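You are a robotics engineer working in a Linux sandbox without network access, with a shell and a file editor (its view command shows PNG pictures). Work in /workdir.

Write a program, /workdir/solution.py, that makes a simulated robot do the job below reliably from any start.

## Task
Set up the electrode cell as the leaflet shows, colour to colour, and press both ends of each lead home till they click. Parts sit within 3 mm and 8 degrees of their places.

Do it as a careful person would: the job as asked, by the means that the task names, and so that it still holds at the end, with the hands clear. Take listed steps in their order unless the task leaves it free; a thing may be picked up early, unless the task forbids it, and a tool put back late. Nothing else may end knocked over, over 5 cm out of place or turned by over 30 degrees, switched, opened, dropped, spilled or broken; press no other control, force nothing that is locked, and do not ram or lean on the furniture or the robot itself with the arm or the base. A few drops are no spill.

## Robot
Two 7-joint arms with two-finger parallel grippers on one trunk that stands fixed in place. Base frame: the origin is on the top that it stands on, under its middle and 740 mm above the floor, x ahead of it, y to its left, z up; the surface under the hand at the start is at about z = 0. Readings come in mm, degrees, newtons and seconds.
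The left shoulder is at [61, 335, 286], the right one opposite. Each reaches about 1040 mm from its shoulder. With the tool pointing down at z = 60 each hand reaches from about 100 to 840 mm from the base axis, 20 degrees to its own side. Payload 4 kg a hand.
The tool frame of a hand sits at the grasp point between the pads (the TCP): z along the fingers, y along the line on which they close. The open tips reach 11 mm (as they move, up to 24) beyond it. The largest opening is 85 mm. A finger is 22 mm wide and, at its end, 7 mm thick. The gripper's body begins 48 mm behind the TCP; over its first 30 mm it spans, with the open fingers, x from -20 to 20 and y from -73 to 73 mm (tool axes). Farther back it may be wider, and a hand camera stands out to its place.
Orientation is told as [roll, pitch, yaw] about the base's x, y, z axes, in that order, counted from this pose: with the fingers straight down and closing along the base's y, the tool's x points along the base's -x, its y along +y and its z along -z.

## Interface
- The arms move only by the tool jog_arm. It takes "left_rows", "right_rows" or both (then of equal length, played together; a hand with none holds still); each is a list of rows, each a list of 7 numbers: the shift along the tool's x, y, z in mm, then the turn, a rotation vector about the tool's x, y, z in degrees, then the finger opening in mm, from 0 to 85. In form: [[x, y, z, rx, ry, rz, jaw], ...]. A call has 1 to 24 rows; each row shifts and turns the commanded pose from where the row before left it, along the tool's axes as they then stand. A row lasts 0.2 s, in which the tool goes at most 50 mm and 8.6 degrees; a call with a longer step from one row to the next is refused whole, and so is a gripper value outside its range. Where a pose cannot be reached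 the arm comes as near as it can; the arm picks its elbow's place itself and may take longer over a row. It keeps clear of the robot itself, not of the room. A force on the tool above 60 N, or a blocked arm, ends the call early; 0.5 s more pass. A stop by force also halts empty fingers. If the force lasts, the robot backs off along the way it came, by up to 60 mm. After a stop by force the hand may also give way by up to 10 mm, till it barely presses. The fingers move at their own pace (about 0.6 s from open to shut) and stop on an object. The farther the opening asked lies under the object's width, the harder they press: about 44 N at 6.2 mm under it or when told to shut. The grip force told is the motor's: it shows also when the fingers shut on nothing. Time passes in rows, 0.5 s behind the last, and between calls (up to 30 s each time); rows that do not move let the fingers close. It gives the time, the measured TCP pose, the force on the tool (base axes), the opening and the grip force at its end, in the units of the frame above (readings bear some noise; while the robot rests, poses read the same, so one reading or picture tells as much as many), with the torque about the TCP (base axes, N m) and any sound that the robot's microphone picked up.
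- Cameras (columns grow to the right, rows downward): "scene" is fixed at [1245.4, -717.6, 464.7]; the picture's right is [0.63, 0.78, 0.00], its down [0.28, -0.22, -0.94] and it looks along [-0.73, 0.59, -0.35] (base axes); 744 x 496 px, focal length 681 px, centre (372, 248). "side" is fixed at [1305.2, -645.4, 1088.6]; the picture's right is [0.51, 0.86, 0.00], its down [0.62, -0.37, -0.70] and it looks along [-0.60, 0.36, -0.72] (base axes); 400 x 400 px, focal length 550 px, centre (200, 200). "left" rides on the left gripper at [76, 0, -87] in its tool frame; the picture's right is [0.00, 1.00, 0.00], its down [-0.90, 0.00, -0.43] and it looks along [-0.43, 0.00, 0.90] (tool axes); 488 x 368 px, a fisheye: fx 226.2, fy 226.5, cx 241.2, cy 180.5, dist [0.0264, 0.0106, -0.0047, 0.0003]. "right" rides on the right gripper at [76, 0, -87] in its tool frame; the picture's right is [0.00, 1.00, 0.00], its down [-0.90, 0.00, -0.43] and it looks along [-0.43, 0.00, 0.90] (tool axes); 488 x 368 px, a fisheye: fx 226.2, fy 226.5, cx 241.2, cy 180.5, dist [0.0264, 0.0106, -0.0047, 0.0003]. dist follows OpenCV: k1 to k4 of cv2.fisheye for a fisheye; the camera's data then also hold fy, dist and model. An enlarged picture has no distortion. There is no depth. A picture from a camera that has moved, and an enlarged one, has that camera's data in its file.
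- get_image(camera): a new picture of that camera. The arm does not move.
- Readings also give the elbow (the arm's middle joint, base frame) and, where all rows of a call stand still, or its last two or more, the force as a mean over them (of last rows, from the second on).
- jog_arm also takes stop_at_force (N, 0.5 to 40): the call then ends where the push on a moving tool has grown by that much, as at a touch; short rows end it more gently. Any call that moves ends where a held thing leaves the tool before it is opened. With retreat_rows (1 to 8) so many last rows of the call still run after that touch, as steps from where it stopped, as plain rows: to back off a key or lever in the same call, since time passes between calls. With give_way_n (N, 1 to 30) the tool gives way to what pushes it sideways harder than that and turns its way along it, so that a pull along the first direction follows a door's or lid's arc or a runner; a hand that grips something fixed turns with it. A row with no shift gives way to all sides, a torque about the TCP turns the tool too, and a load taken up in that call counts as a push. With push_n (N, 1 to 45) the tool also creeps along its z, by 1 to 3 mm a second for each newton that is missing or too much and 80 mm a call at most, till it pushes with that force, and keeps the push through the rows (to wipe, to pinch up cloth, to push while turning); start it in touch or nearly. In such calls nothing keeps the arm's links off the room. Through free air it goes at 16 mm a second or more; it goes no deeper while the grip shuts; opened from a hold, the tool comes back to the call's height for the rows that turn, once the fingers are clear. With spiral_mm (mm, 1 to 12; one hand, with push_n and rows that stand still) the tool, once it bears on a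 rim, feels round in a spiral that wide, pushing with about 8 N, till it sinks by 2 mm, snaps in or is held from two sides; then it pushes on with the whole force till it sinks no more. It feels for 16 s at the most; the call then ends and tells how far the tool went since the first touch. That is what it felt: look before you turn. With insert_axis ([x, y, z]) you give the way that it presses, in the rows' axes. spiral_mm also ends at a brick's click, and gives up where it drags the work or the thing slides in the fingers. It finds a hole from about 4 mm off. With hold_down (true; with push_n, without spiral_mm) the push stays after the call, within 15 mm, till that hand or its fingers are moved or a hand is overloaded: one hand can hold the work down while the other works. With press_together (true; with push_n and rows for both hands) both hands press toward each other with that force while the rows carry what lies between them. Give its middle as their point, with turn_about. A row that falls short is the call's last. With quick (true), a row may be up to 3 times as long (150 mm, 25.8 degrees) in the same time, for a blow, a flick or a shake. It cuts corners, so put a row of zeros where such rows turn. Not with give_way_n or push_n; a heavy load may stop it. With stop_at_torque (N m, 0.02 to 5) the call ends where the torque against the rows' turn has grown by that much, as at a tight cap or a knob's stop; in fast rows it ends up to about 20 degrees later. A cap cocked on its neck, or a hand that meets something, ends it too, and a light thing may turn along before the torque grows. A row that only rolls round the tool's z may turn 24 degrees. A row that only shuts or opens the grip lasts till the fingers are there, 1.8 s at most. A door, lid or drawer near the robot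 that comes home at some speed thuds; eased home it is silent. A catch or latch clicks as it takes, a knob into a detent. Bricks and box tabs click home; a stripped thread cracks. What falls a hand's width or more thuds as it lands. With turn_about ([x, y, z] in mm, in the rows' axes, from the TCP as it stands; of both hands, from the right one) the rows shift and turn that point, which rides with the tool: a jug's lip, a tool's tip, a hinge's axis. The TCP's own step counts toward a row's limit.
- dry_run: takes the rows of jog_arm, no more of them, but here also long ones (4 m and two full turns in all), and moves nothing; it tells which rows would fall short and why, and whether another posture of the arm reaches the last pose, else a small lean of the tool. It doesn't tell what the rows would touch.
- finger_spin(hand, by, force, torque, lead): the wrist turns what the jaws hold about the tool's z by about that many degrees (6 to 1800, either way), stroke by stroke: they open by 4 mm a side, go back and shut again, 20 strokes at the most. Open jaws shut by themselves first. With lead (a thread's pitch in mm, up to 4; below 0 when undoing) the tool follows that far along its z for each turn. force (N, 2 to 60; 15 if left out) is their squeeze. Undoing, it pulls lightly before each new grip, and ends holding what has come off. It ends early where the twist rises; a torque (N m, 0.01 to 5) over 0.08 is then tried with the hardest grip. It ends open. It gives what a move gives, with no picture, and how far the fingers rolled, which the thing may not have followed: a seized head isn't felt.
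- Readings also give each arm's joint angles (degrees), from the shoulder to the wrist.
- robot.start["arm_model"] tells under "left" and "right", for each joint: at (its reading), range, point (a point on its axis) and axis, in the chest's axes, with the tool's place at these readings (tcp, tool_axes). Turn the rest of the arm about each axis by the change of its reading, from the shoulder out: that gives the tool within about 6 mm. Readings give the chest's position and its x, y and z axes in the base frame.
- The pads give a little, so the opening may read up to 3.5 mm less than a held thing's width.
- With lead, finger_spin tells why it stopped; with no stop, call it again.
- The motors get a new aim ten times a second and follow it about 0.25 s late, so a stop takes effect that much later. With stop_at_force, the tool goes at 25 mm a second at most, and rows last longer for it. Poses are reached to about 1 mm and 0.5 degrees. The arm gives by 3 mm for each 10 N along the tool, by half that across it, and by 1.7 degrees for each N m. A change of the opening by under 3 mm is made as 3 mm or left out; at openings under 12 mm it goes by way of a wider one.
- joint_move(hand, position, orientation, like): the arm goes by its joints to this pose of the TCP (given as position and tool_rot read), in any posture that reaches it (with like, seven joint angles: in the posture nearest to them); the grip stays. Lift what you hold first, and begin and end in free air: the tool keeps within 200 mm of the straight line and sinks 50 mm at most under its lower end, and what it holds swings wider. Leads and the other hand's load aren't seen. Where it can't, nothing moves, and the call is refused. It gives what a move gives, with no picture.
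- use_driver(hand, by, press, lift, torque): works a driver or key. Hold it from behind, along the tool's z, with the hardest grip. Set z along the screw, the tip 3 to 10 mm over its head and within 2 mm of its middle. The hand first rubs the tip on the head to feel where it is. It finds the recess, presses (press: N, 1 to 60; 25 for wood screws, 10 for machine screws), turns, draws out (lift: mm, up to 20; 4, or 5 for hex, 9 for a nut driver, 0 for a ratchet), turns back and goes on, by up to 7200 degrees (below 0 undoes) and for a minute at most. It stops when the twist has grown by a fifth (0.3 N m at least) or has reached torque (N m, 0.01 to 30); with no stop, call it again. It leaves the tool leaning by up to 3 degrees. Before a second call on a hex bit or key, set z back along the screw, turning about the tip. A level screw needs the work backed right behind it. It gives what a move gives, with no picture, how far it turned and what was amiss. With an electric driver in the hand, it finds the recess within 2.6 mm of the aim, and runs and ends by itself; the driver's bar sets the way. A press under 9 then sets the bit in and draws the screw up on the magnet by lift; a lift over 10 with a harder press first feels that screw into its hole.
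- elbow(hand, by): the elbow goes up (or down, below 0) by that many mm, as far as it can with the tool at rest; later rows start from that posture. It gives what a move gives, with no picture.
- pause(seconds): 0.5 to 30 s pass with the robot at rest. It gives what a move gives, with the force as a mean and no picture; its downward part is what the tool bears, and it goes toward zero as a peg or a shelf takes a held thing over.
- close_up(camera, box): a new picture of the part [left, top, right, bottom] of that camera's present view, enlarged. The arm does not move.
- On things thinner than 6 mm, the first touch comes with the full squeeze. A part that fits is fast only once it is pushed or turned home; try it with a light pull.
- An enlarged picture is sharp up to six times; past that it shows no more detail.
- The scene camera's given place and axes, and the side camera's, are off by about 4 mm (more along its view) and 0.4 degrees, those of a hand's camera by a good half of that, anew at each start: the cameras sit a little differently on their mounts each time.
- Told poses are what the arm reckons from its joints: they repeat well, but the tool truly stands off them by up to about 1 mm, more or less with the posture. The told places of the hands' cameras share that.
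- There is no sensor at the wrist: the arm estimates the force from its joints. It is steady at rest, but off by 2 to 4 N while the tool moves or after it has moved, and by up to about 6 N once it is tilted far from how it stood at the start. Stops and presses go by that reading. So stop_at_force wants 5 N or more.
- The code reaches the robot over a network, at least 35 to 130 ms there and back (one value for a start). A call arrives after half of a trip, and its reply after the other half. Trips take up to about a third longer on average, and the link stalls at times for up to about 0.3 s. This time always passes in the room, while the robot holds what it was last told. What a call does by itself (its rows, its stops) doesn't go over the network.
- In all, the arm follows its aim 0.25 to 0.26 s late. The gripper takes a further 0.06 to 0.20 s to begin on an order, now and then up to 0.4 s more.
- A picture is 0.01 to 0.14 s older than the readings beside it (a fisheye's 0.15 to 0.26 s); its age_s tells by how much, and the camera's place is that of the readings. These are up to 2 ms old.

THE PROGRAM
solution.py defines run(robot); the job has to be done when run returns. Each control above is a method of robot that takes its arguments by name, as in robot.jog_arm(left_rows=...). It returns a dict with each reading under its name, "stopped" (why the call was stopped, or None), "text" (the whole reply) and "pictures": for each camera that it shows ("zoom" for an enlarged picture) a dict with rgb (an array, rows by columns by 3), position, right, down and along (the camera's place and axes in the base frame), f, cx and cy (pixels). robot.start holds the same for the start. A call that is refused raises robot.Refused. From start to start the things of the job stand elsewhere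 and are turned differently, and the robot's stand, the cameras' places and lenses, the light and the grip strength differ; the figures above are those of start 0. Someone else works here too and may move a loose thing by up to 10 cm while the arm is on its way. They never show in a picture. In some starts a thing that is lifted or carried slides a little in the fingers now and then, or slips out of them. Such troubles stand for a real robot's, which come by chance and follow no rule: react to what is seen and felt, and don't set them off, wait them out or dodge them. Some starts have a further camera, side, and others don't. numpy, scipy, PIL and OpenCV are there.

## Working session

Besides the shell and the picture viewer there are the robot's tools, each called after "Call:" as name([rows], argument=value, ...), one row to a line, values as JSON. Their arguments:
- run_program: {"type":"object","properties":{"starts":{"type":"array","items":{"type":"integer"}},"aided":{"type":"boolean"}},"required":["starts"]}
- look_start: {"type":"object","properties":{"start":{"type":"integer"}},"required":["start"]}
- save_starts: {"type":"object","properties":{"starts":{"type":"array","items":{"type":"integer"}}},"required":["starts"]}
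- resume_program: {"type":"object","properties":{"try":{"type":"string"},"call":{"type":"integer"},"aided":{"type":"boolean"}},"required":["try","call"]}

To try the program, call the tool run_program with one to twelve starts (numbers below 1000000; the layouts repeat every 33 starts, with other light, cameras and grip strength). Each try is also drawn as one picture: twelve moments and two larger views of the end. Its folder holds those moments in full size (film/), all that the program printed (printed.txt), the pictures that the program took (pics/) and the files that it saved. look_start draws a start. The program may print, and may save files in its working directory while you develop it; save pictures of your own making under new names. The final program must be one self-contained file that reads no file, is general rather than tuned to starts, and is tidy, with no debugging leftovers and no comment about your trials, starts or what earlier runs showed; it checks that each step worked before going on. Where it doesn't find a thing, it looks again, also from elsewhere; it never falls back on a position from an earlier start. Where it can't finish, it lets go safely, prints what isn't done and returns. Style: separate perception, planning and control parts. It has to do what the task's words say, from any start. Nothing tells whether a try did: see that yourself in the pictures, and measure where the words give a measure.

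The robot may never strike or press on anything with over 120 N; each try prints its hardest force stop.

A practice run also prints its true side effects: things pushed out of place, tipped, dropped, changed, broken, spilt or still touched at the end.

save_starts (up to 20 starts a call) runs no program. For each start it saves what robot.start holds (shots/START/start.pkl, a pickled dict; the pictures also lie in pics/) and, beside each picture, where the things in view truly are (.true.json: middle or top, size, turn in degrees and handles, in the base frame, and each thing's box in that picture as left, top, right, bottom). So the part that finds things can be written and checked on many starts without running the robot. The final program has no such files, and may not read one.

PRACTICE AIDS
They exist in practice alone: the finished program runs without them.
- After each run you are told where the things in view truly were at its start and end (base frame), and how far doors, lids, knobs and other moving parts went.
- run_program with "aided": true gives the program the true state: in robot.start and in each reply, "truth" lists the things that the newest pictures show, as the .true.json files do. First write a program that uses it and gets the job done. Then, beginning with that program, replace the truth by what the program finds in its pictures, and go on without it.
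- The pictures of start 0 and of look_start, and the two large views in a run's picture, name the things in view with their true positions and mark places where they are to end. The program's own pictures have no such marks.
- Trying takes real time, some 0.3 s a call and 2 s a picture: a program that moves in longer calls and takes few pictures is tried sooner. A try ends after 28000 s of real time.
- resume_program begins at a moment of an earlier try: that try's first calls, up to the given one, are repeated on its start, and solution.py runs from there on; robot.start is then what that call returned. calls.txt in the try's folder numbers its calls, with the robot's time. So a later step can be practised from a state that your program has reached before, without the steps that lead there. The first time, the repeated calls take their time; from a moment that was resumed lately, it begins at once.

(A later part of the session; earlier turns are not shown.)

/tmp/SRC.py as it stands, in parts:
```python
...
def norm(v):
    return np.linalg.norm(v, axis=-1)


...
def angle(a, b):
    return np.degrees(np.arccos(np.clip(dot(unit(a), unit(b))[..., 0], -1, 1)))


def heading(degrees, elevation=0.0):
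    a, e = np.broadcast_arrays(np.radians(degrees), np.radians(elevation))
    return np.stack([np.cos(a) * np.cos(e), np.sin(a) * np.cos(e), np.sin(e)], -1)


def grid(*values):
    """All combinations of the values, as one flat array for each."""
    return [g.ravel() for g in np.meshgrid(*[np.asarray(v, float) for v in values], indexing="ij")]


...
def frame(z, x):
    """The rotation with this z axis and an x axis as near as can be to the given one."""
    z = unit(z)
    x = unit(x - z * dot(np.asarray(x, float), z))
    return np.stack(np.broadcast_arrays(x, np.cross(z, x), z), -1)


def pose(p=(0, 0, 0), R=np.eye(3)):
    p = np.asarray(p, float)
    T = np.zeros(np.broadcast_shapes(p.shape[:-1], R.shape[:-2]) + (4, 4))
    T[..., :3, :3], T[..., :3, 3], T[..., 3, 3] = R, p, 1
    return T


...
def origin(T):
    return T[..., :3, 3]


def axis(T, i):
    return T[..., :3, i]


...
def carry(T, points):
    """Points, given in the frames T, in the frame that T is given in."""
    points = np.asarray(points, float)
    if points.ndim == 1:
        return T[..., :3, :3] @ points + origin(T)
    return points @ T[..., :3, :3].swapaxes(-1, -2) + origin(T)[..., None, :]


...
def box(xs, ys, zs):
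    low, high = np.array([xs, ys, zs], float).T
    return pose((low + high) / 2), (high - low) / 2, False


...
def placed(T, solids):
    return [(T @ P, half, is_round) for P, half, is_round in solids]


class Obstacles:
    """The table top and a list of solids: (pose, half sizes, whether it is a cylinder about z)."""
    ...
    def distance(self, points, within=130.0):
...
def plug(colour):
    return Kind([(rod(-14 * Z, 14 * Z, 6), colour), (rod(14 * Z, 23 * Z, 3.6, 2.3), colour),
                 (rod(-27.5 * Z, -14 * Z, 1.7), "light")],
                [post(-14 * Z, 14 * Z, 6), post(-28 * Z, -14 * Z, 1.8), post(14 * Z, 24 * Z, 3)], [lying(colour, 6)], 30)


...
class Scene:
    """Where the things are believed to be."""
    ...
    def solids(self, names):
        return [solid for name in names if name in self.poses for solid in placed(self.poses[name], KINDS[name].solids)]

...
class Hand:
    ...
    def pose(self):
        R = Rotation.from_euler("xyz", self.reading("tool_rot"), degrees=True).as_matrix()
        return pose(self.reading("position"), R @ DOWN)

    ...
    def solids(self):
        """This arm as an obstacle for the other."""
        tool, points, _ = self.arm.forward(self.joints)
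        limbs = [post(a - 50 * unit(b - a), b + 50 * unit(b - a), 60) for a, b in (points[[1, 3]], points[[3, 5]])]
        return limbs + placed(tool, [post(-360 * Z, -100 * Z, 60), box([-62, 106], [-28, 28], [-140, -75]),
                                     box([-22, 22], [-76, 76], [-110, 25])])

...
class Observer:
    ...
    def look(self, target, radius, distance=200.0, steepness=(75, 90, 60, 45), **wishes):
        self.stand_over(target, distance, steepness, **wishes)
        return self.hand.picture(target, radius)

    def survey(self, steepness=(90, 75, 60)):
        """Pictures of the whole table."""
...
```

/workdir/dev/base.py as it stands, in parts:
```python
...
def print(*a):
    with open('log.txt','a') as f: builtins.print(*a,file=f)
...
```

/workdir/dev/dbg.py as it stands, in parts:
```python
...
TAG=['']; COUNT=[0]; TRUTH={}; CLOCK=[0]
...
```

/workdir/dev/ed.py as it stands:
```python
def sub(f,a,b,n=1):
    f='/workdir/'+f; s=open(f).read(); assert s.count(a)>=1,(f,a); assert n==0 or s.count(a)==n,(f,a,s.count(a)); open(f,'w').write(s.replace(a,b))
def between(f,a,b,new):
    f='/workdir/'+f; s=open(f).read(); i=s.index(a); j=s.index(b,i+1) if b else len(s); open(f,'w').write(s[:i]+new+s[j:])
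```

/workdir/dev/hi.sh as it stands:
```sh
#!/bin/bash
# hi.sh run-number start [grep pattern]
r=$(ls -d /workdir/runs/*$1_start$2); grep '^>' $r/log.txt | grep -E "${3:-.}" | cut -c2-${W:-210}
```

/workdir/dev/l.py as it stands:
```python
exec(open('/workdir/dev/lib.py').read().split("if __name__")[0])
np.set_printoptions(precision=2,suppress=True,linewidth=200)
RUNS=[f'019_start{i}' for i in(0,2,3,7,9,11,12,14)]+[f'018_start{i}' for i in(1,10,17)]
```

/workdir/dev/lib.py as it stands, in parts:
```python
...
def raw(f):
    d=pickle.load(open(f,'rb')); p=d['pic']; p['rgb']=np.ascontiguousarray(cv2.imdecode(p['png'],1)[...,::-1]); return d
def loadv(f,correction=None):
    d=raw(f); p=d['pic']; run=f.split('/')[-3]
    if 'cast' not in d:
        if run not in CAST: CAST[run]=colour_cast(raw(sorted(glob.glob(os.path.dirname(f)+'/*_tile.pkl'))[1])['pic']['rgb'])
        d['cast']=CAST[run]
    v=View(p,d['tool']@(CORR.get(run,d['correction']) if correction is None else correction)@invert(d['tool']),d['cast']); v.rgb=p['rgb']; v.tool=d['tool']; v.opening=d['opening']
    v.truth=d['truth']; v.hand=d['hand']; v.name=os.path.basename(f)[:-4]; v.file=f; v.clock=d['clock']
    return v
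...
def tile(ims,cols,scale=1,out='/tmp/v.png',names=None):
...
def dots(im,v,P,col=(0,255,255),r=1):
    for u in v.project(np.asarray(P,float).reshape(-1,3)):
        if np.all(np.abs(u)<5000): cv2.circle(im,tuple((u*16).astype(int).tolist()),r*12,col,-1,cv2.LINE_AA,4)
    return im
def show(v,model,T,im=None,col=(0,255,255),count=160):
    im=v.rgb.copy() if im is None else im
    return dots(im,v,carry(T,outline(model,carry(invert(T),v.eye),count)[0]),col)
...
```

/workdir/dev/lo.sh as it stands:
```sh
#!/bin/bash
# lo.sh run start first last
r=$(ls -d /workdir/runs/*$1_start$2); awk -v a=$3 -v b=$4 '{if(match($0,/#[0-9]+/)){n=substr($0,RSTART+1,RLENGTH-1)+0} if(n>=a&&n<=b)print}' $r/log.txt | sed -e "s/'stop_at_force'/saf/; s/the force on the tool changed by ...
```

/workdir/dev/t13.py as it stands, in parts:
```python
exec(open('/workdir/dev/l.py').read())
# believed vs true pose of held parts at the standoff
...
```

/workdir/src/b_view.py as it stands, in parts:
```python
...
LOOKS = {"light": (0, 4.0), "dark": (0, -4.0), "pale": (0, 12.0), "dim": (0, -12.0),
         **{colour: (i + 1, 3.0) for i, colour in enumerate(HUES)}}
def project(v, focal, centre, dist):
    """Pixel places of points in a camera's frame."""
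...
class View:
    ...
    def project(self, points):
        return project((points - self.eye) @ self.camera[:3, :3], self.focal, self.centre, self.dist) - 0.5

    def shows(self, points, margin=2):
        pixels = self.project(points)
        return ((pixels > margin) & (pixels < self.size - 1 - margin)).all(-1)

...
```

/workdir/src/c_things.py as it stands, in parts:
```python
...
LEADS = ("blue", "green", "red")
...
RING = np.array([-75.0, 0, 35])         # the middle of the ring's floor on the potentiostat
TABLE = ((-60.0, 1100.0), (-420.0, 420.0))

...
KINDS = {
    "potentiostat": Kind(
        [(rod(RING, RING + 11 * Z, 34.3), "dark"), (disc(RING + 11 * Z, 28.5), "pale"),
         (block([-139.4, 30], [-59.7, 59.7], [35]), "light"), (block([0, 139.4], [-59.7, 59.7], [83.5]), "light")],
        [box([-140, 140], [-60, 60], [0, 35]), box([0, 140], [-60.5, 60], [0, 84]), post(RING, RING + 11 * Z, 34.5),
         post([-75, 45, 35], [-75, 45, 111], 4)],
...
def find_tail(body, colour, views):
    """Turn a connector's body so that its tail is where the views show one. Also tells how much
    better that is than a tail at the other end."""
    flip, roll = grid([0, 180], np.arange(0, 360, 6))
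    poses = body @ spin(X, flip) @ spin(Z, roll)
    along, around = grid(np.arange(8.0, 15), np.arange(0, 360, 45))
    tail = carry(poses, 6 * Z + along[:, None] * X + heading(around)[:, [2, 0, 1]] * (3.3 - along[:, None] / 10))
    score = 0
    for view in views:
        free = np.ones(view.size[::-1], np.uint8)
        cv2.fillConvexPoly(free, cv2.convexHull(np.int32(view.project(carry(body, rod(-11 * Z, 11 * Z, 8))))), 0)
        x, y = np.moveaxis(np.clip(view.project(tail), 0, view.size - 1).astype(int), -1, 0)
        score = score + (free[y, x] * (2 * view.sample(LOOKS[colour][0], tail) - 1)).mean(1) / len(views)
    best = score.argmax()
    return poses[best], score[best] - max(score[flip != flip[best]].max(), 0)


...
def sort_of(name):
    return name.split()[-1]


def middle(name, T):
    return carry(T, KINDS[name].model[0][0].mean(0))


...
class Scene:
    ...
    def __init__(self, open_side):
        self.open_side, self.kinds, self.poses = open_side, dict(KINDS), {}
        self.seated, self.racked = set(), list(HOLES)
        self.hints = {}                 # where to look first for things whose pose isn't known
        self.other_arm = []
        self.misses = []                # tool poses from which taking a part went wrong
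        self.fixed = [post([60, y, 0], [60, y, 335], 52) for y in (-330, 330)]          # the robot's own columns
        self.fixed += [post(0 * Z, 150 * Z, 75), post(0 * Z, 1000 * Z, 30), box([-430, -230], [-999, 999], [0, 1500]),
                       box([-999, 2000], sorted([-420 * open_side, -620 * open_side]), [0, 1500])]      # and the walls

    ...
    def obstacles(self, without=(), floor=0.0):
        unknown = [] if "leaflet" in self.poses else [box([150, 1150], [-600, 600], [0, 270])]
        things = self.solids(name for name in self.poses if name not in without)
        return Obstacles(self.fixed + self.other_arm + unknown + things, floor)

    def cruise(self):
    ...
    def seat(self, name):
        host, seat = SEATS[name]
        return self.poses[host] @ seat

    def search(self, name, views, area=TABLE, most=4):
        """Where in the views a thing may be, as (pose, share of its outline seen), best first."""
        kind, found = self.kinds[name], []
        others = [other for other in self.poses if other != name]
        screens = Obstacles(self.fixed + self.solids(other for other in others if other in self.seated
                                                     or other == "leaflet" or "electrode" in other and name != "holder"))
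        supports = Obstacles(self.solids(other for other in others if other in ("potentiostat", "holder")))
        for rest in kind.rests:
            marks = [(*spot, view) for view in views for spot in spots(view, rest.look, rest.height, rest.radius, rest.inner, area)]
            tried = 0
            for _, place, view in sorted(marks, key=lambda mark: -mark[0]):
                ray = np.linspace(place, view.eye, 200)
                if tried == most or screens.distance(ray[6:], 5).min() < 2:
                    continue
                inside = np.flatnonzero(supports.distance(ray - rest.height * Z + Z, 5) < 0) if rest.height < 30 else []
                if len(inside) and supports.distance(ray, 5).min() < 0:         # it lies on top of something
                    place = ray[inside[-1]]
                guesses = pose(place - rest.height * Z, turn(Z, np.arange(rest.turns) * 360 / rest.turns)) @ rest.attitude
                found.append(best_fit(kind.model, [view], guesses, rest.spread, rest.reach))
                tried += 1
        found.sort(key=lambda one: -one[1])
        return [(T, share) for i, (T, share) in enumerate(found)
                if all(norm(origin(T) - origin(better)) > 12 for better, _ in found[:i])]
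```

View /tmp/v.png

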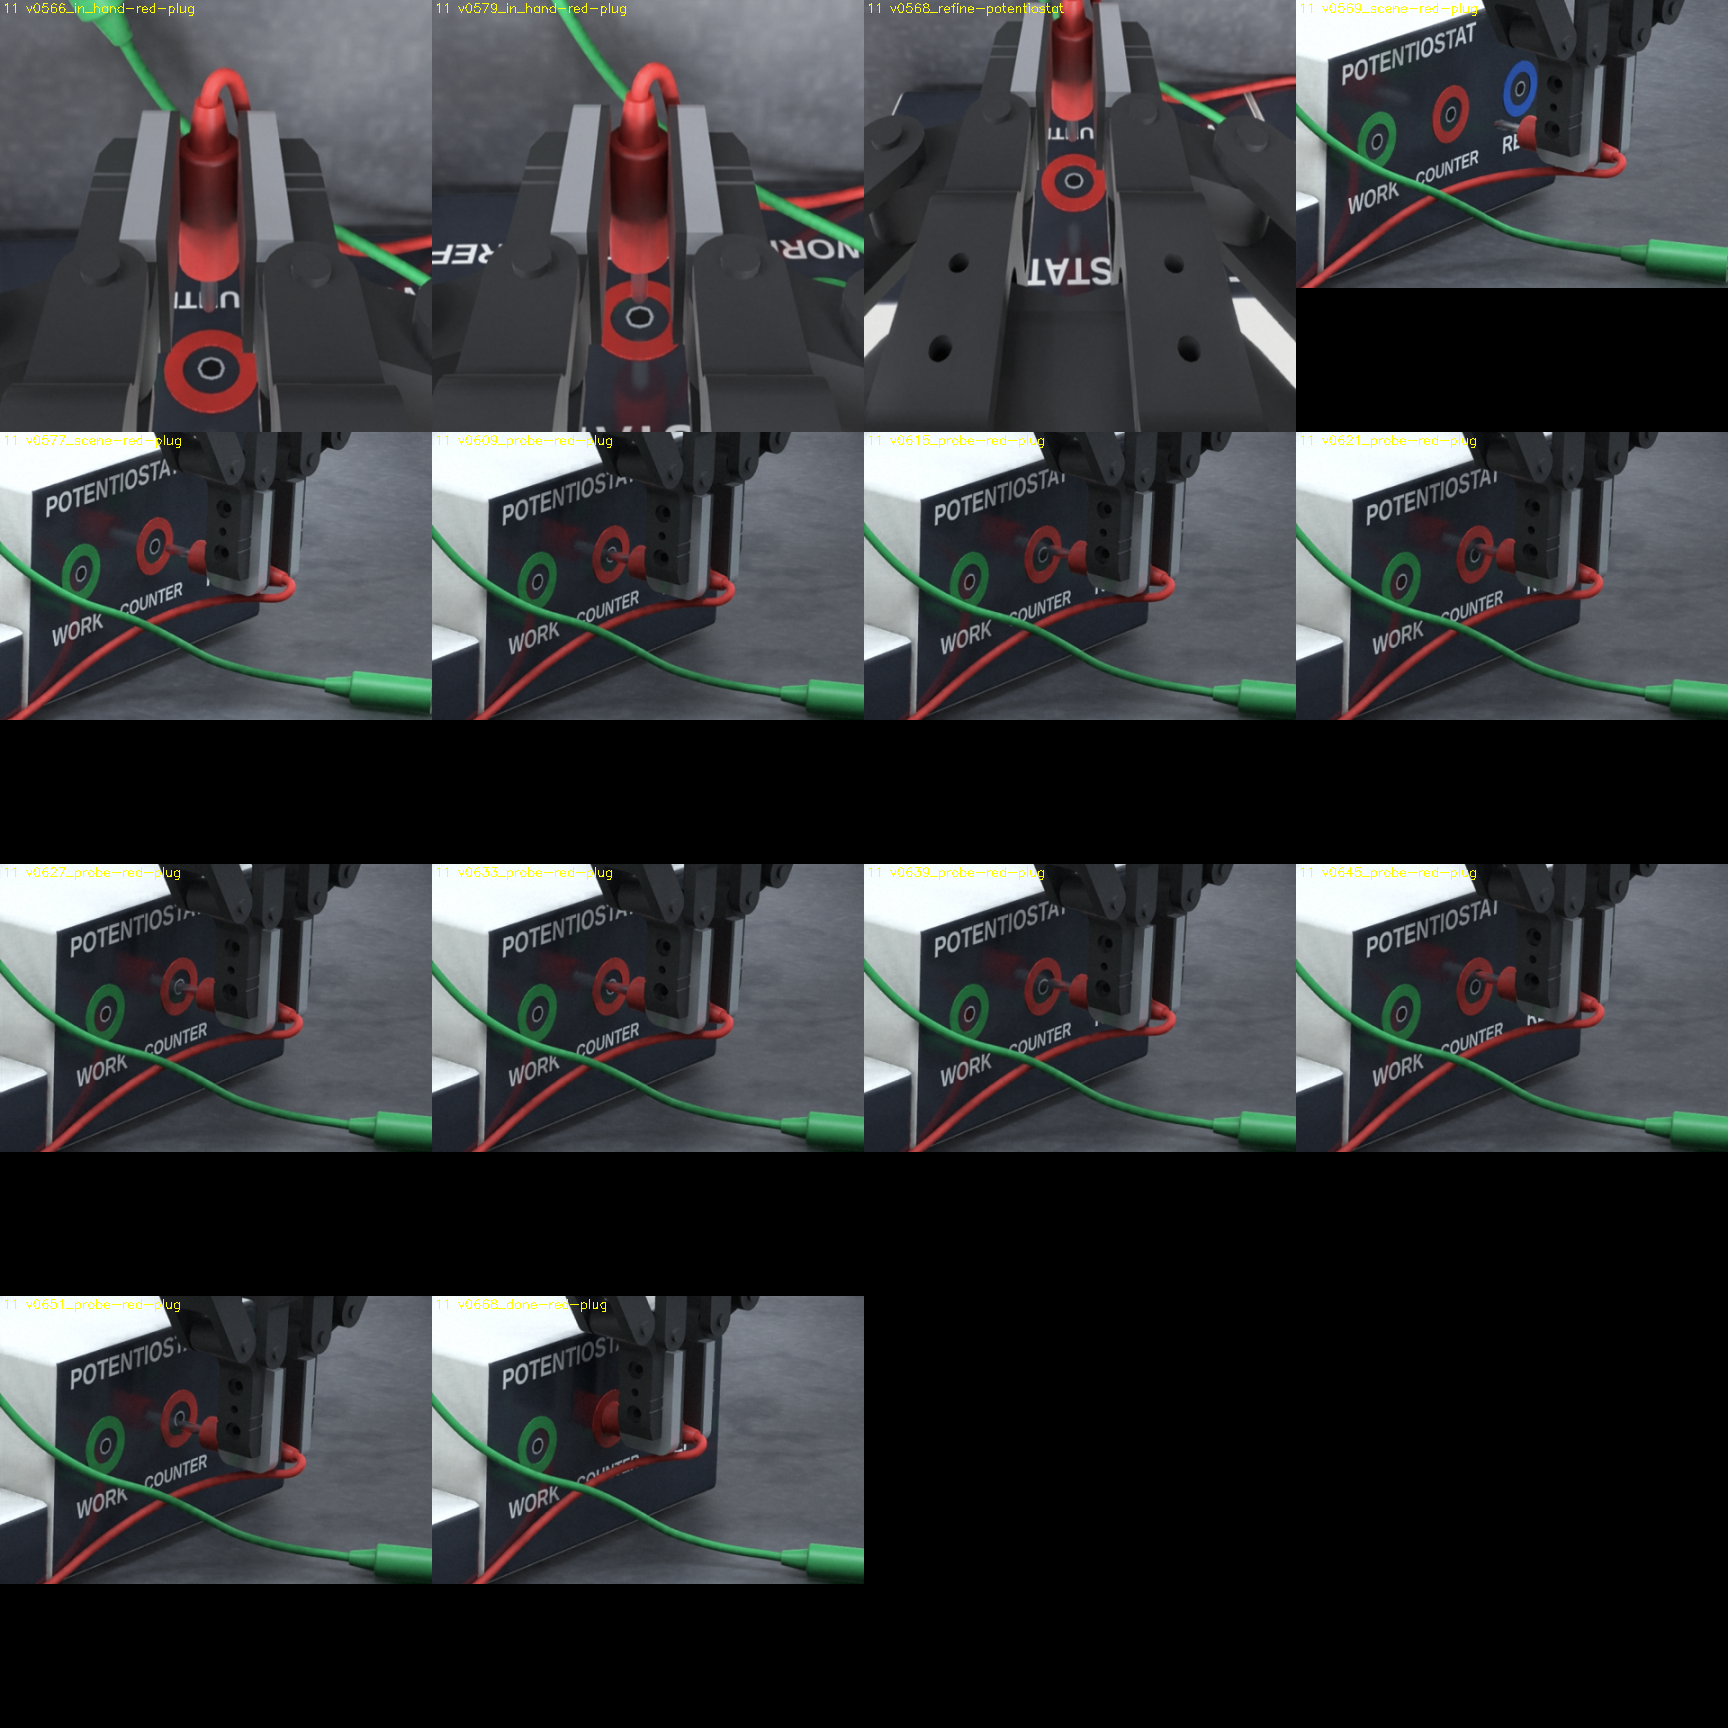

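```bash
cd /workdir; dev/lo.sh 026 11 654 672 | cut -c1-200 | grep -v '^>'; dev/lo.sh 026 11 580 590 | cut -c1-200| grep -v '^>'
```

```text
  #654 t870.0 l1 [499.4, 227.0, 69.0] [1, 0, -90] F [1.3, -0.9, 0.0] o 11.6 {saf: 6.0} 
  #655 t870.9 l2 [501.5, 221.0, 69.4] [1, 0, -91] F [-1.2, -0.1, 0.5] o 11.6 {saf: 6.0} 
  #656 t873.0 l10 [500.7, 214.2, 68.6] [1, 0, -90] F [-0.2, 0.7, -2.0] o 11.6 {saf: 5} ["STOP 8 (left hand): the force on the tool changed by as much as was asked; the commanded pose now lies on the r
  #657 t874.4 l4 [501.0, 228.5, 69.4] [1, 0, -90] F [-1.0, -1.2, -2.2] o 11.6  
  #658 t875.3 l2 [499.8, 220.9, 68.4] [1, 0, -90] F [-2.7, 0.2, -2.4] o 11.6 {saf: 6.0} 
  #659 t876.2 l1 [500.3, 219.7, 70.0] [1, 0, -91] F [-1.8, 0.0, -2.3] o 11.6 {saf: 6.0} 
  #660 t878.2 l14 [500.6, 214.6, 69.0] [1, 0, -90] F [-0.9, 0.4, -1.9] o 11.6 {saf: 6} ["STOP 7 (left hand): the force on the tool changed by as much as was asked; the commanded pose now lies on the r
  #661 t879.0 l1 [500.5, 214.4, 69.1] [1, 0, -90] F [-0.9, 3.3, -3.8] o 11.6  
  #662 t879.7 l1 [500.7, 211.6, 68.7] [1, 0, -90] F [-0.1, 4.6, -3.0] o 11.6  
  #663 t880.5 l1 [500.9, 208.1, 68.7] [1, 0, -90] F [0.3, 4.5, -3.0] o 11.6  
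  #664 t881.2 l1 [500.8, 207.6, 69.0] [1, 0, -90] F [-0.1, 7.7, -1.7] o 11.6  
  #665 t882.0 l1 [500.6, 206.6, 69.1] [1, 1, -90] F [-0.8, 10.5, -2.1] o 11.6  
  #666 t882.7 l1 [500.6, 205.8, 69.2] [1, 1, -90] F [-1.0, 13.1, -1.3] o 11.6  
  #667 t883.5 l1 [500.5, 201.2, 69.0] [1, 1, -90] F [-0.3, 12.2, -1.5] o 11.6  ['heard: snap']
  #669 t884.3 l1 [500.6, 201.4, 68.7] [1, 0, -90] F [1.6, 0.8, -3.8] o 11.6  
  #670 t885.6 l1 [500.6, 201.4, 69.0] [1, 0, -90] F [-1.0, -0.3, -0.6] o 17.7  
  #671 t886.8 l3 [499.9, 201.1, 90.3] [1, 0, -90] F [-0.9, -0.4, -1.6] o 17.7  
  #672 t887.5 l1 [499.6, 201.3, 120.2] [1, 0, -90] F [-1.9, -0.1, -0.6] o 17.7  
  #580 t791.0 l1 [500.1, 232.1, 70.0] [1, 0, -90] F [0.7, -0.1, -0.5] o 11.6  
  #581 t791.8 l1 [500.5, 228.7, 70.0] [1, 0, -90] F [-1.3, 1.0, -1.7] o 11.6 {saf: 6.0} 
  #582 t792.7 l2 [500.5, 220.1, 69.1] [1, 0, -90] F [-0.5, 1.7, -0.1] o 11.6 {saf: 6.0} 
  #583 t795.3 l9 [500.8, 211.2, 68.8] [1, 0, -90] F [0.1, 2.4, -1.7] o 11.6 {saf: 5} ["STOP 9 (left hand): the force on the tool changed by as much as was asked; the commanded pose now lies on the row
  #584 t796.7 l4 [500.5, 224.9, 69.2] [1, 0, -90] F [-0.3, -0.3, -0.4] o 11.6  
  #585 t797.4 l1 [501.3, 230.6, 69.4] [1, 0, -90] F [0.3, -1.3, 0.8] o 11.6  
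  #586 t798.1 l1 [500.8, 226.9, 69.8] [1, 0, -90] F [-0.7, -0.6, 0.4] o 11.6 {saf: 6.0} 
  #587 t799.2 l2 [502.2, 220.7, 69.5] [1, 0, -90] F [-0.9, 0.3, 0.9] o 11.6 {saf: 6.0} 
  #588 t801.7 l10 [501.1, 211.9, 68.6] [1, 0, -90] F [-0.6, 1.4, -0.8] o 11.6 {saf: 5} ["STOP 10 (left hand): the force on the tool changed by as much as was asked; the commanded pose now lies on the 
  #589 t803.1 l4 [502.0, 225.6, 69.7] [1, -1, -90] F [0.0, -2.5, -1.2] o 11.6  
  #590 t803.8 l1 [499.0, 230.9, 69.9] [1, -1, -90] F [0.2, -1.1, -1.6] o 11.6  
```

```bash
cd /workdir; python - <<'E'
exec(open('dev/l.py').read())
for f in ['runs/025_start11/v/v0524_survey-.pkl','runs/025_start11/v/v0536_inspect-green-plug.pkl','runs/026_start11/v/v0569_scene-red-plug.pkl']:
    v=loadv('/workdir/'+f); print(v.size,v.focal)
E
cat > dev/x2.py <<'E'

def go(job):
    w,h,S,o=job.worker,job.hand,job.scene,job.observer
    for name in ['red connector','green plug','blue plug','red plug']:
        target=np.array(TRUTH[name]['centre']) if name in TRUTH else None
        if target is None: o.survey(); target=np.array(TRUTH[name]['centre'])
        seen=[]; TAG[0]='wide-'+name
        for st in ((75,90,60,45),(60,75,45),(60,75,45)):
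            v=o.look(target,110,250,st,avoid=seen,spare=30); seen.append(v.eye-target)
E
W=150 dev/hi.sh 025 12 'connector' | tail -42 | head -30; ls runs/025_start12/v | tail -50 | tr '\n' ' '
```

```text
[488 488] [345.4 345.4]
[488 488] [929.4 929.4]
[744 496] [4760. 4760.]
 #395 insert green connector = False 
 #406 check green connector = False [ 442.9 -134.   142.1]z[-0.0, -0.01, 1.0]y-150.0  true#406 [423, -109, 248] y67 t36 
 #409 inspect green connector = False [ 442.9 -134.   142.1]z[-0.0, -0.01, 1.0]y-150.0  true#409 [424, -132, 236] y42 t24 
 #418 inspect green connector = True [ 349.  -253.7    6.7]z[0.32, 0.95, -0.0]y161.5  true#418 [346, -252, 8] y162 t90 
 #418 plan_install green connector = Plan(6.1 tilt -90 G[  9.7  19.8 -10.5] to [ 441.9 -132.8  147.5]z[0.01, 0.0, 1.0]y-165.0) 
  #422 refine green connector = True [ 349.1 -253.6    6.7]z[0.31, 0.95, -0.0]y161.7 d[ 0.1  0.1 -0. ] true#422 [346, -252, 8] y162 t90 
 #428 take green connector  
  #431 in_hand green connector = [-11.1   0.1  21.9]z[-1.0, -0.0, 0.0]y90.2 0.50 
 #438 insert green connector TROUBLE the green connector doesn't go in true#438 [439, -135, 169] y178 t1
  #441 in_hand green connector = [-12.1   0.4  22. ]z[-1.0, -0.0, 0.01]y90.4 0.54 
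  #459 let_go green connector  [ 441.3 -131.5  149. ]z[0.0, -0.0, 1.0]y-164.7  true#459 [439, -132, 148] y177 t1 
 #459 insert green connector = True 
 #462 check green connector = True [ 442.5 -134.1  146.9]z[0.02, -0.02, 1.0]y0.2 d[ 1.1 -2.6 -2.1] true#462 [439, -132, 148] y177 t1 
#462 install green connector  cpu8
 #480 inspect red connector = False 
 #486 inspect red connector = False 
 #510 inspect red connector = False 
 #516 inspect red connector = False 
 #534 inspect red connector = False 
 #540 inspect red connector = False 
 #562 inspect red connector = False 
 #568 inspect red connector = False 
 #590 inspect red connector = False 
 #596 inspect red connector = False 
 #621 inspect red connector = False 
 #627 inspect red connector = False 
 #649 inspect red connector = False 
 #655 inspect red connector = False 
 #680 inspect red connector = False 
 #686 inspect red connector = True [ 516.3 -276.6    6.7]z[0.95, -0.31, 0.02]y69.3  true#686 [517, -273, 7] y71 t90 
v0555_inspect-red-connector.pkl v0558_inspect-red-connector.pkl v0562_inspect-red-connector.pkl v0565_inspect-red-connector.pkl v0568_inspect-red-connector.pkl v0571_survey-.pkl v0574_survey-.pkl v0577_survey-.pkl v0580_survey-.pkl v0583_inspect-red-connector.pkl v0586_inspect-red-connector.pkl v0590_inspect-red-connector.pkl v0593_inspect-red-connector.pkl v0596_inspect-red-connector.pkl v0599_survey-.pkl v0602_survey-.pkl v0605_survey-.pkl v0608_survey-.pkl v0611_inspect-red-connector.pkl v0614_inspect-red-connector.pkl v0618_inspect-red-connector.pkl v0621_inspect-red-connector.pkl v0624_inspect-red-connector.pkl v0627_inspect-red-connector.pkl v0630_survey-.pkl v0633_survey-.pkl v0636_survey-.pkl v0639_survey-.pkl v0642_inspect-red-connector.pkl v0645_inspect-red-connector.pkl v0649_inspect-red-connector.pkl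 v0652_inspect-red-connector.pkl v0655_inspect-red-connector.pkl v0658_survey-.pkl v0661_survey-.pkl v0664_survey-.pkl v0667_survey-.pkl v0670_inspect-red-connector.pkl v0673_inspect-red-connector.pkl v0677_inspect-red-connector.pkl v0680_inspect-red-connector.pkl v0683_inspect-red-connector.pkl v0686_inspect-red-connector.pkl v0691_refine-red-connector.pkl v0699_inspect-red-connector.pkl v0702_inspect-red-connector.pkl v0705_install-red-connector.pkl v0708_inspect-red-connector.pkl v0711_inspect-red-connector.pkl v0715_refine-red-connector.pkl 
```

```bash
cd /workdir; python - <<'E'
exec(open('/workdir/dev/ed.py').read())
sub('dev/x2.py',"    for name in ['red connector'","    S.seated.add('green connector')\n    for name in ['red connector'")
E
python dev/res.py 025_12 462 dev/x2.py
```

```text
(no output)
```

Call:
resume_program(try="025_start12", call=462, aided=true)

```text
start 12: the program ran to its end; ended at 754 s after 37 calls; force stops 0; side effects: none; picture: runs/027_start12/film.png
truly, at the start (base frame, mm): glass cell middle [194.0, -335.0, 30.0], turned -162.0 degrees; stirring magnet middle [673.0, -262.0, 6.0], turned 145.0 degrees; cell lid middle [368.0, -252.0, 11.0], turned -138.0 degrees; green electrode middle [286.0, -105.0, 51.0], turned -20.0 degrees; red electrode middle [211.0, -78.0, 51.0], turned -20.0 degrees; blue electrode middle [324.0, -119.0, 51.0], turned -20.0 degrees; yellow gas tube middle [249.0, -91.0, 52.0], turned -20.0 degrees; green connector middle [598.0, -283.0, 8.0], turned 94.0 degrees; green plug middle [817.0, -333.0, 6.0], turned -95.0 degrees; red connector middle [517.0, -275.0, 7.0], turned 57.0 degrees; red plug middle [849.0, -195.0, 6.0], turned -160.0 degrees; blue connector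 middle [733.0, -298.0, 8.0], turned 34.0 degrees; blue plug middle [702.0, -14.0, 6.0], turned 111.0 degrees; leaflet middle [485.0, 191.0, 133.0], turned -6.0 degrees; potentiostat middle [530.0, -118.0, 56.0], turned 0.0 degrees; electrode holder middle [268.0, -98.0, 27.0], turned -20.0 degrees
truly, at the end (base frame, mm): glass cell middle [455.0, -118.0, 65.0], turned 150.0 degrees; stirring magnet middle [455.0, -119.0, 45.0], turned 159.0 degrees; cell lid middle [455.0, -106.0, 98.0], turned 1.0 degrees; green electrode middle [442.0, -132.0, 106.0], turned 19.0 degrees; red electrode middle [469.0, -132.0, 106.0], turned -147.0 degrees; blue electrode middle [469.0, -104.0, 106.0], turned -31.0 degrees; yellow gas tube middle [442.0, -105.0, 107.0], turned -72.0 degrees; green connector middle [439.0, -132.0, 148.0], turned 177.0 degrees; green plug middle [521.0, -242.0, 8.0], turned -40.0 degrees; red connector middle [517.0, -273.0, 7.0], turned 71.0 degrees; red plug middle [847.0, -195.0, 6.0], turned 75.0 degrees; blue connector middle [466.0, -105.0, 148.0], turned -166.0 degrees; blue plug middle [691.0, -128.0, 6.0], turned 168.0 degrees; red lead middle [702.0, -225.0, 2.0]; blue lead middle [556.0, -172.0, 68.0]; potentiostat middle [530.0, -118.0, 56.0], turned 0.0 degrees
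```

```bash
cd /workdir; dev/hi.sh 027 12; RAW=1 python dev/ov.py 6 0.65 027_12:wide
```

```text
 end cpu 2 clock 754.1
```

View /tmp/v.png

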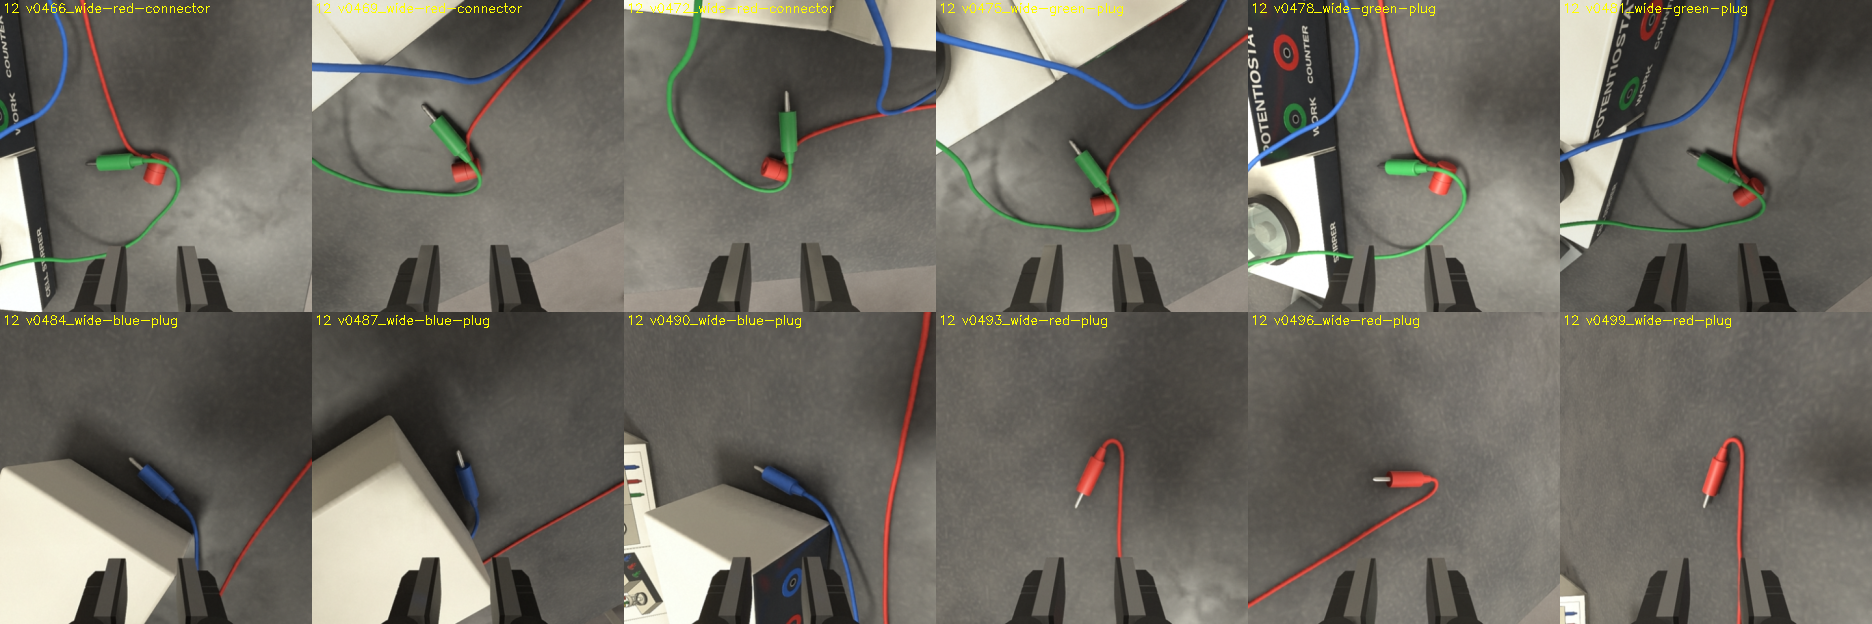

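```bash
cd /workdir; cat >> src/b_view.py <<'E'


def coloured_places(colour, views, screens):
    """Places along the middle of whatever has this colour, cables included, and its radius there.

    Every view has to show the colour at such a place, unless its screens hide the place from it.
    """
    depths = [cv2.distanceTransform(np.uint8(view.layers[LOOKS[colour][0]] > 0.4), cv2.DIST_L2, 5) for view in views]
    places, radii = [], []
    for view, depth in zip(views, depths):
        pixels = np.argwhere((depth > 1) & (depth > ndimage.maximum_filter(depth, 3) - 0.6))[::2, ::-1]
        rays = np.c_[(pixels + 0.5 - view.centre) / view.focal, np.ones(len(pixels))] @ view.camera[:3, :3].T
        lines = view.eye + rays[:, None] * ((np.arange(1, 165, 1.5) - view.eye[2]) / rays[:, 2:])[..., None]
        sizes = np.array([ndimage.map_coordinates(other_depth, np.moveaxis(other.project(lines)[..., ::-1], -1, 0), order=1)
                          * norm(lines - other.eye) / other.focal[0] for other, other_depth in zip(views, depths)])
        rows, best = np.arange(len(lines)), np.sqrt(np.minimum(sizes, depth[tuple(pixels.T[::-1])][:, None] / 1.5)).sum(0).argmax(1)
        places.append(lines[rows, best])
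        radii.append(sizes[:, rows, best])
    places, radii = np.concatenate(places), np.concatenate(radii, 1)
    shown = radii > 0.3
    hidden = np.array([~view.shows(places) | (screen.distance(np.linspace(places, view.eye, 30)[1:], 5).min(0) < 1)
                       for view, screen in zip(views, screens)])
    keep = (shown | hidden).all(0) & (shown.sum(0) > 1)
    places, radii = places[keep], np.where(shown, radii, np.inf).min(0)[keep]
    order = np.argsort(-radii)
    distinct = order[np.unique(places[order] // 3, axis=0, return_index=True)[1]]
    return places[distinct], radii[distinct]
E
cat > dev/t14.py <<'E'
exec(open('/workdir/dev/l.py').read())
F=sorted(glob.glob('/workdir/runs/027_start12/v/v*wide*.pkl')); ims=[]
for k in range(0,len(F),3):
    V=[loadv(f) for f in F[k:k+3]]; d=raw(F[k]); S=Scene(-1); S.poses.update(d['poses'])
    sol=S.solids(['potentiostat','holder','leaflet','glass','lid'])
    scr=[Obstacles(sol+placed(v.tool,[box([-14,14],[-60,60],[-60,26])]),-9) for v in V]
    c=np.array(d['truth'][V[0].name.split('-',1)[1].replace('-',' ')]['centre'])
    top=np.zeros((480,480,3),np.uint8); side=np.zeros((480,480,3),np.uint8); t=time.time()
    for col,rgb in(('red',(255,60,60)),('green',(60,255,60)),('blue',(90,120,255))):
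        P,r=coloured_places(col,V,scr); print(col,len(P),'thick',(r>4).sum(),P[r>4].mean(0) if (r>4).any() else '',np.round(r.max(initial=0),1),end=' | ')
        for p,q in zip(P-c*[1,1,0],r):
            cv2.circle(top,(int(240+1.6*p[0]),int(240-1.6*p[1])),1 if q<4 else 4,rgb,-1); cv2.circle(side,(int(240+1.6*p[0]),int(400-1.6*p[2])),1 if q<4 else 4,rgb,-1)
    print(c,time.time()-t); cv2.line(side,(0,400),(480,400),(99,99,99)); ims+=[top,side[130:420]]
tile([np.vstack(ims[i:i+2]) for i in range(0,len(ims),2)],4,0.9)
E
python dev/t14.py
```

```text
red 74 thick 10 [ 514.04 -275.91    9.1 ] 7.6 | green 165 thick 18 [ 521.41 -248.11    8.42] 6.6 | blue 97 thick 0  2.3 | [ 517. -273.    7.] 0.15833163261413574
red 113 thick 8 [ 513.59 -275.96   10.56] 6.5 | green 236 thick 18 [ 521.31 -246.25    8.33] 6.4 | blue 115 thick 0  2.3 | [ 521. -242.    8.] 0.1874222755432129
red 82 thick 0  2.3 | green 0 thick 0  0.0 | blue 71 thick 14 [ 690.82 -134.45    6.04] 6.5 | [ 691. -128.    6.] 0.10425615310668945
red 108 thick 17 [ 853.83 -198.87    5.24] 6.6 | green 0 thick 0  0.0 | blue 0 thick 0  0.0 | [ 847. -195.    6.] 0.07914090156555176
```

View /tmp/v.png

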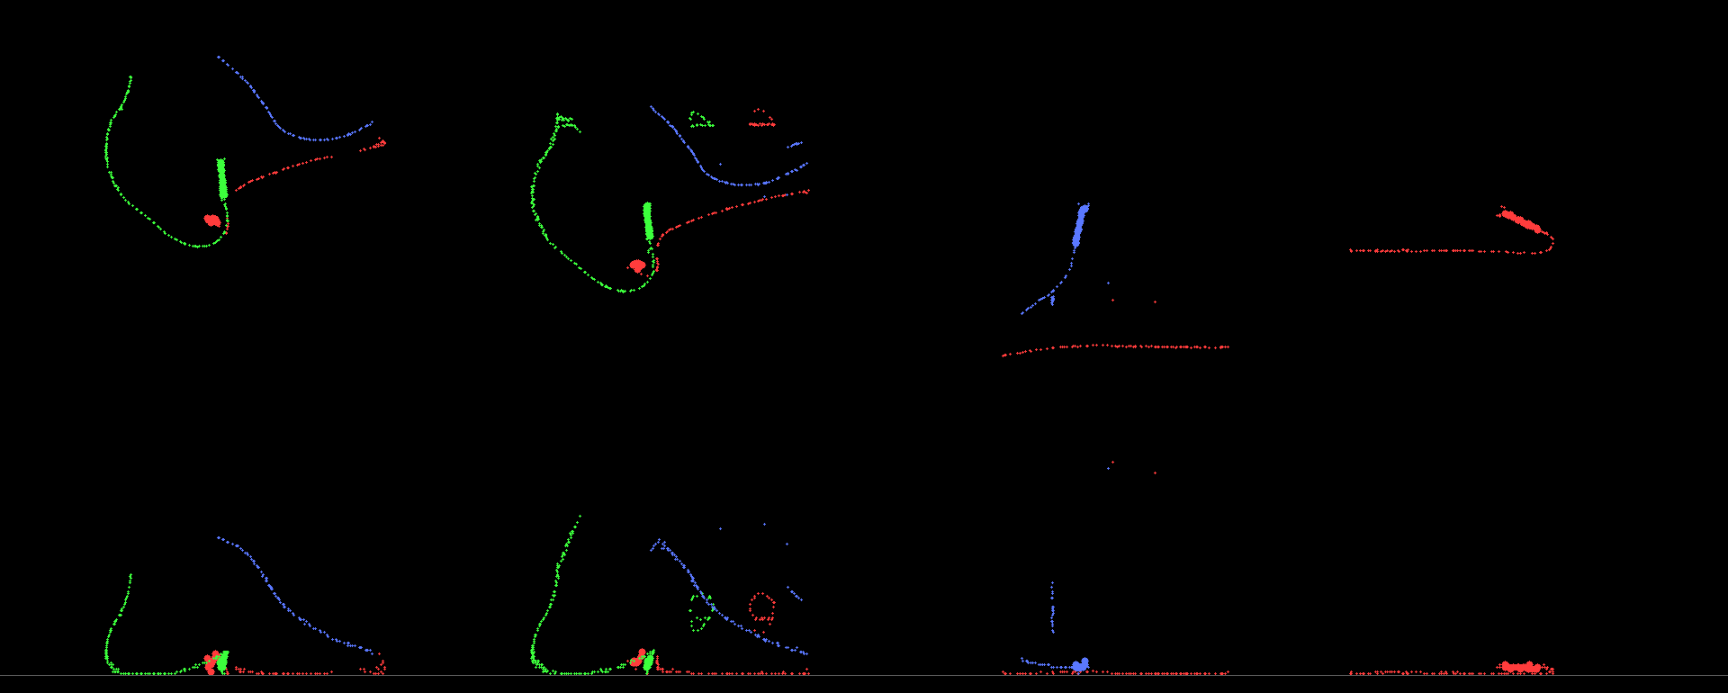

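```bash
cd /workdir; python - <<'E'
exec(open('/workdir/dev/ed.py').read())
between('src/b_view.py','def coloured_places',None,'''def coloured_places(colour, views, screens):
    """Places along the middle of whatever has this colour, cables included: rows of x, y, z and radius.

    Every view has to show the colour at such a place, unless its screens hide the place from it.
    """
    depths = [cv2.distanceTransform(np.uint8(view.layers[LOOKS[colour][0]] > 0.4), cv2.DIST_L2, 5) for view in views]
    places, radii = [], []
    for view, depth in zip(views, depths):
        row, column = np.argwhere((depth > 1) & (depth > ndimage.maximum_filter(depth, 3) - 0.6))[::2].T
        rays = np.c_[(np.c_[column, row] + 0.5 - view.centre) / view.focal, np.ones(len(row))] @ view.camera[:3, :3].T
        lines = view.eye + rays[:, None] * ((np.arange(1, 165, 1.5) - view.eye[2]) / rays[:, 2:])[..., None]
        sizes = np.array([ndimage.map_coordinates(its_depth.T, np.moveaxis(other.project(lines), -1, 0), order=1)
                          * norm(lines - other.eye) / other.focal[0] for other, its_depth in zip(views, depths)])
        best = np.sqrt(np.minimum(sizes, depth[row, column, None] / 1.5)).sum(0).argmax(1)
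        places.append(lines[np.arange(len(best)), best])
        radii.append(sizes[:, np.arange(len(best)), best])
    places, radii = np.concatenate(places), np.concatenate(radii, 1)
    shown = radii > 0.3
    hidden = np.array([~view.shows(places) | (screen.distance(np.linspace(places, view.eye, 30)[1:], 5).min(0) < 1)
                       for view, screen in zip(views, screens)])
    rows = np.c_[places, np.where(shown, radii, np.inf).min(0)][(shown | hidden).all(0) & (shown.sum(0) > 1)]
    rows = rows[np.argsort(-rows[:, 3])]
    rows = rows[np.unique(rows[:, :3] // 3, axis=0, return_index=True)[1]]
    return rows[(norm(rows[:, None, :3] - rows[:, :3]) < 8).sum(1) > 2]


def trace_cable(places, start, direction):
    """The course of a cable from a point on, through places that lie on it."""
    course = [start]
    while len(course) < 20:
        distance = norm(places - course[-1])
        ahead = (distance > 5) & (distance < 24) & (angle(places - course[-1], direction) < 65)
        if not ahead.any():
            break
        course.append(places[ahead & (distance < distance[ahead].min() + 3)].mean(0))
        direction = course[-1] - course[-2]
    return np.array(course)
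''')
f='src/c_things.py'
sub(f,'''def middle(name, T):''','''def colour_of(name):
    return name.split()[0]


def ends_of(colour):
    return [f"{colour} plug", f"{colour} connector"]


def middle(name, T):''')
sub(f,'''TABLE = ((''','''TAILS = {"connector": ([17.0, 0, 6], X), "plug": ([0.0, 0, 23], Z)}      # where the cable leaves an end, and which way
TABLE = ((''')
sub(f,'''        self.other_arm = []
''','''        self.doubtful = set()           # ends of leads that are too covered to tell how they lie
        self.cables = {}                # by colour, places on the leads round the end that was inspected last
        self.other_arm = []
''')
sub(f,'''        things = self.solids(name for name in self.poses if name not in without)
''','''        things = self.solids(name for name in self.poses
                             if name not in without and (name in self.seated or sort_of(name) not in TAILS))
''')
sub(f,'''    def search(self, name, views''','''    def strands(self, name):
        """Places on the leads that may get in the way as this part is taken."""
        if sort_of(name) not in TAILS:
            return np.zeros((0, 4))
        own = self.cables[colour_of(name)]
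        own = own[Obstacles(self.solids([name]), -np.inf).distance(own[:, :3]) > 7]
        return np.concatenate([own] + [self.cables[colour] for colour in LEADS if colour != colour_of(name)])

    def cord(self, name):
        """The course of an end's own cable."""
        T, (tail, direction), own = self.poses[name], TAILS[sort_of(name)], self.cables[colour_of(name)]
        return trace_cable(own[own[:, 3] < 3, :3], carry(T, tail), T[:3, :3] @ direction)

    def find_ends(self, colour, views):
        """Note the loose ends of a lead that are among the places on it; gives their names."""
        loose, found = [name for name in ends_of(colour) if name not in self.seated], {}
        seats = Obstacles([solid for name in (*ends_of(colour), f"{colour} electrode")
                           for solid in placed(self.seat(name), KINDS[name].solids)], -np.inf)
        thick = self.cables[colour]
        thick = thick[(thick[:, 3] > 3.6) & (seats.distance(thick[:, :3]) > 6)]
        attitudes = frame(np.r_[heading(*grid(np.arange(0, 360, 45), [0, -40, 40])), [Z, -Z]], [0.3, 0.5, 0.1])
        for _ in range(3):
            if len(thick):
                near = norm(thick[:, :3] - thick[thick[:, 3].argmax(), :3]) < 25
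                guesses, thick = pose(thick[near, :3].mean(0), attitudes), thick[~near]
                fits = {name: best_fit(KINDS[name].model, views, guesses, (4, 4, 4, 20, 20, 20), 6) for name in loose}
                name = max(loose, key=lambda name: fits[name][1])
                if fits[name][1] > found.get(name, 0.3):
                    self.poses[name], found[name] = fits[name]
        for name, share in found.items():
            margin = np.inf
            if sort_of(name) == "connector":
                self.poses[name], margin = find_tail(self.poses[name], colour, views)
            (self.doubtful.add if margin < 0.08 or share < KINDS[name].enough else self.doubtful.discard)(name)
        return list(found)

    def search(self, name, views''')
sub(f,'''"""Turn a connector's body so''','''"""Turn a connector's body so''')
E
cat > dev/t14.py <<'E'
exec(open('/workdir/dev/l.py').read())
F=sorted(glob.glob('/workdir/runs/027_start12/v/v*wide*.pkl')); ims=[]; SC=[]
_bf=best_fit
def best_fit(*a):
    r=_bf(*a); print(f'  [{len(a[0])}] {r[1]:.2f}',end=''); return r
_ft=find_tail
def find_tail(*a):
    r=_ft(*a); print(f' tail {r[1]:.2f}',end=''); return r
for k in range(0,len(F),3):
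    V=[loadv(f) for f in F[k:k+3]]; d=raw(F[k]); S=Scene(-1); S.poses.update(d['poses']); S.seated=set(d['seated'])
    sol=S.solids(['potentiostat','holder','leaflet','glass','lid'])
    scr=[Obstacles(sol+placed(v.tool,[box([-14,14],[-60,60],[-60,26])]),-9) for v in V]
    n=V[0].name.split('-',1)[1].replace('-',' '); t=time.time()
    S.cables={c:coloured_places(c,V,scr) for c in LEADS}
    print(S.find_ends(colour_of(n),V),S.doubtful,origin(S.poses[n]),axis(S.poses[n],2),d['truth'][n]['centre'],d['truth'][n]['tilt'],len(S.cord(n)),time.time()-t); SC.append((S,n))
    for v in V: ims.append(dots(show(v,KINDS[n].model,S.poses[n],count=40),v,S.cord(n),(255,0,255),2)[120:370,120:370])
pickle.dump([(S.__dict__,n) for S,n in SC],open('/tmp/sc.pk','wb'))
tile(ims,6,1.2)
E
python dev/t14.py
```

```text
  [3] 0.26  [1] 0.63 tail 0.04['red connector'] {'red connector'} [ 516.32 -276.7     7.12] [ 0.95 -0.3   0.05] [517.0, -273.0, 7.0] 90 1 0.9782609939575195
  [3] 0.64['green plug'] set() [ 521.21 -244.85    8.38] [ 0.11 -0.97  0.23] [521.0, -242.0, 8.0] 77 20 0.4551699161529541
  [3] 0.66['blue plug'] set() [ 691.09 -131.54    5.84] [-0.19 -0.98  0.03] [691.0, -128.0, 6.0] 90 8 0.3995656967163086
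  [3] 0.55  [1] 0.38['red plug'] set() [ 849.46 -197.17    6.48] [ 0.88 -0.47 -0.  ] [847.0, -195.0, 6.0] 90 2 0.6327033042907715
```

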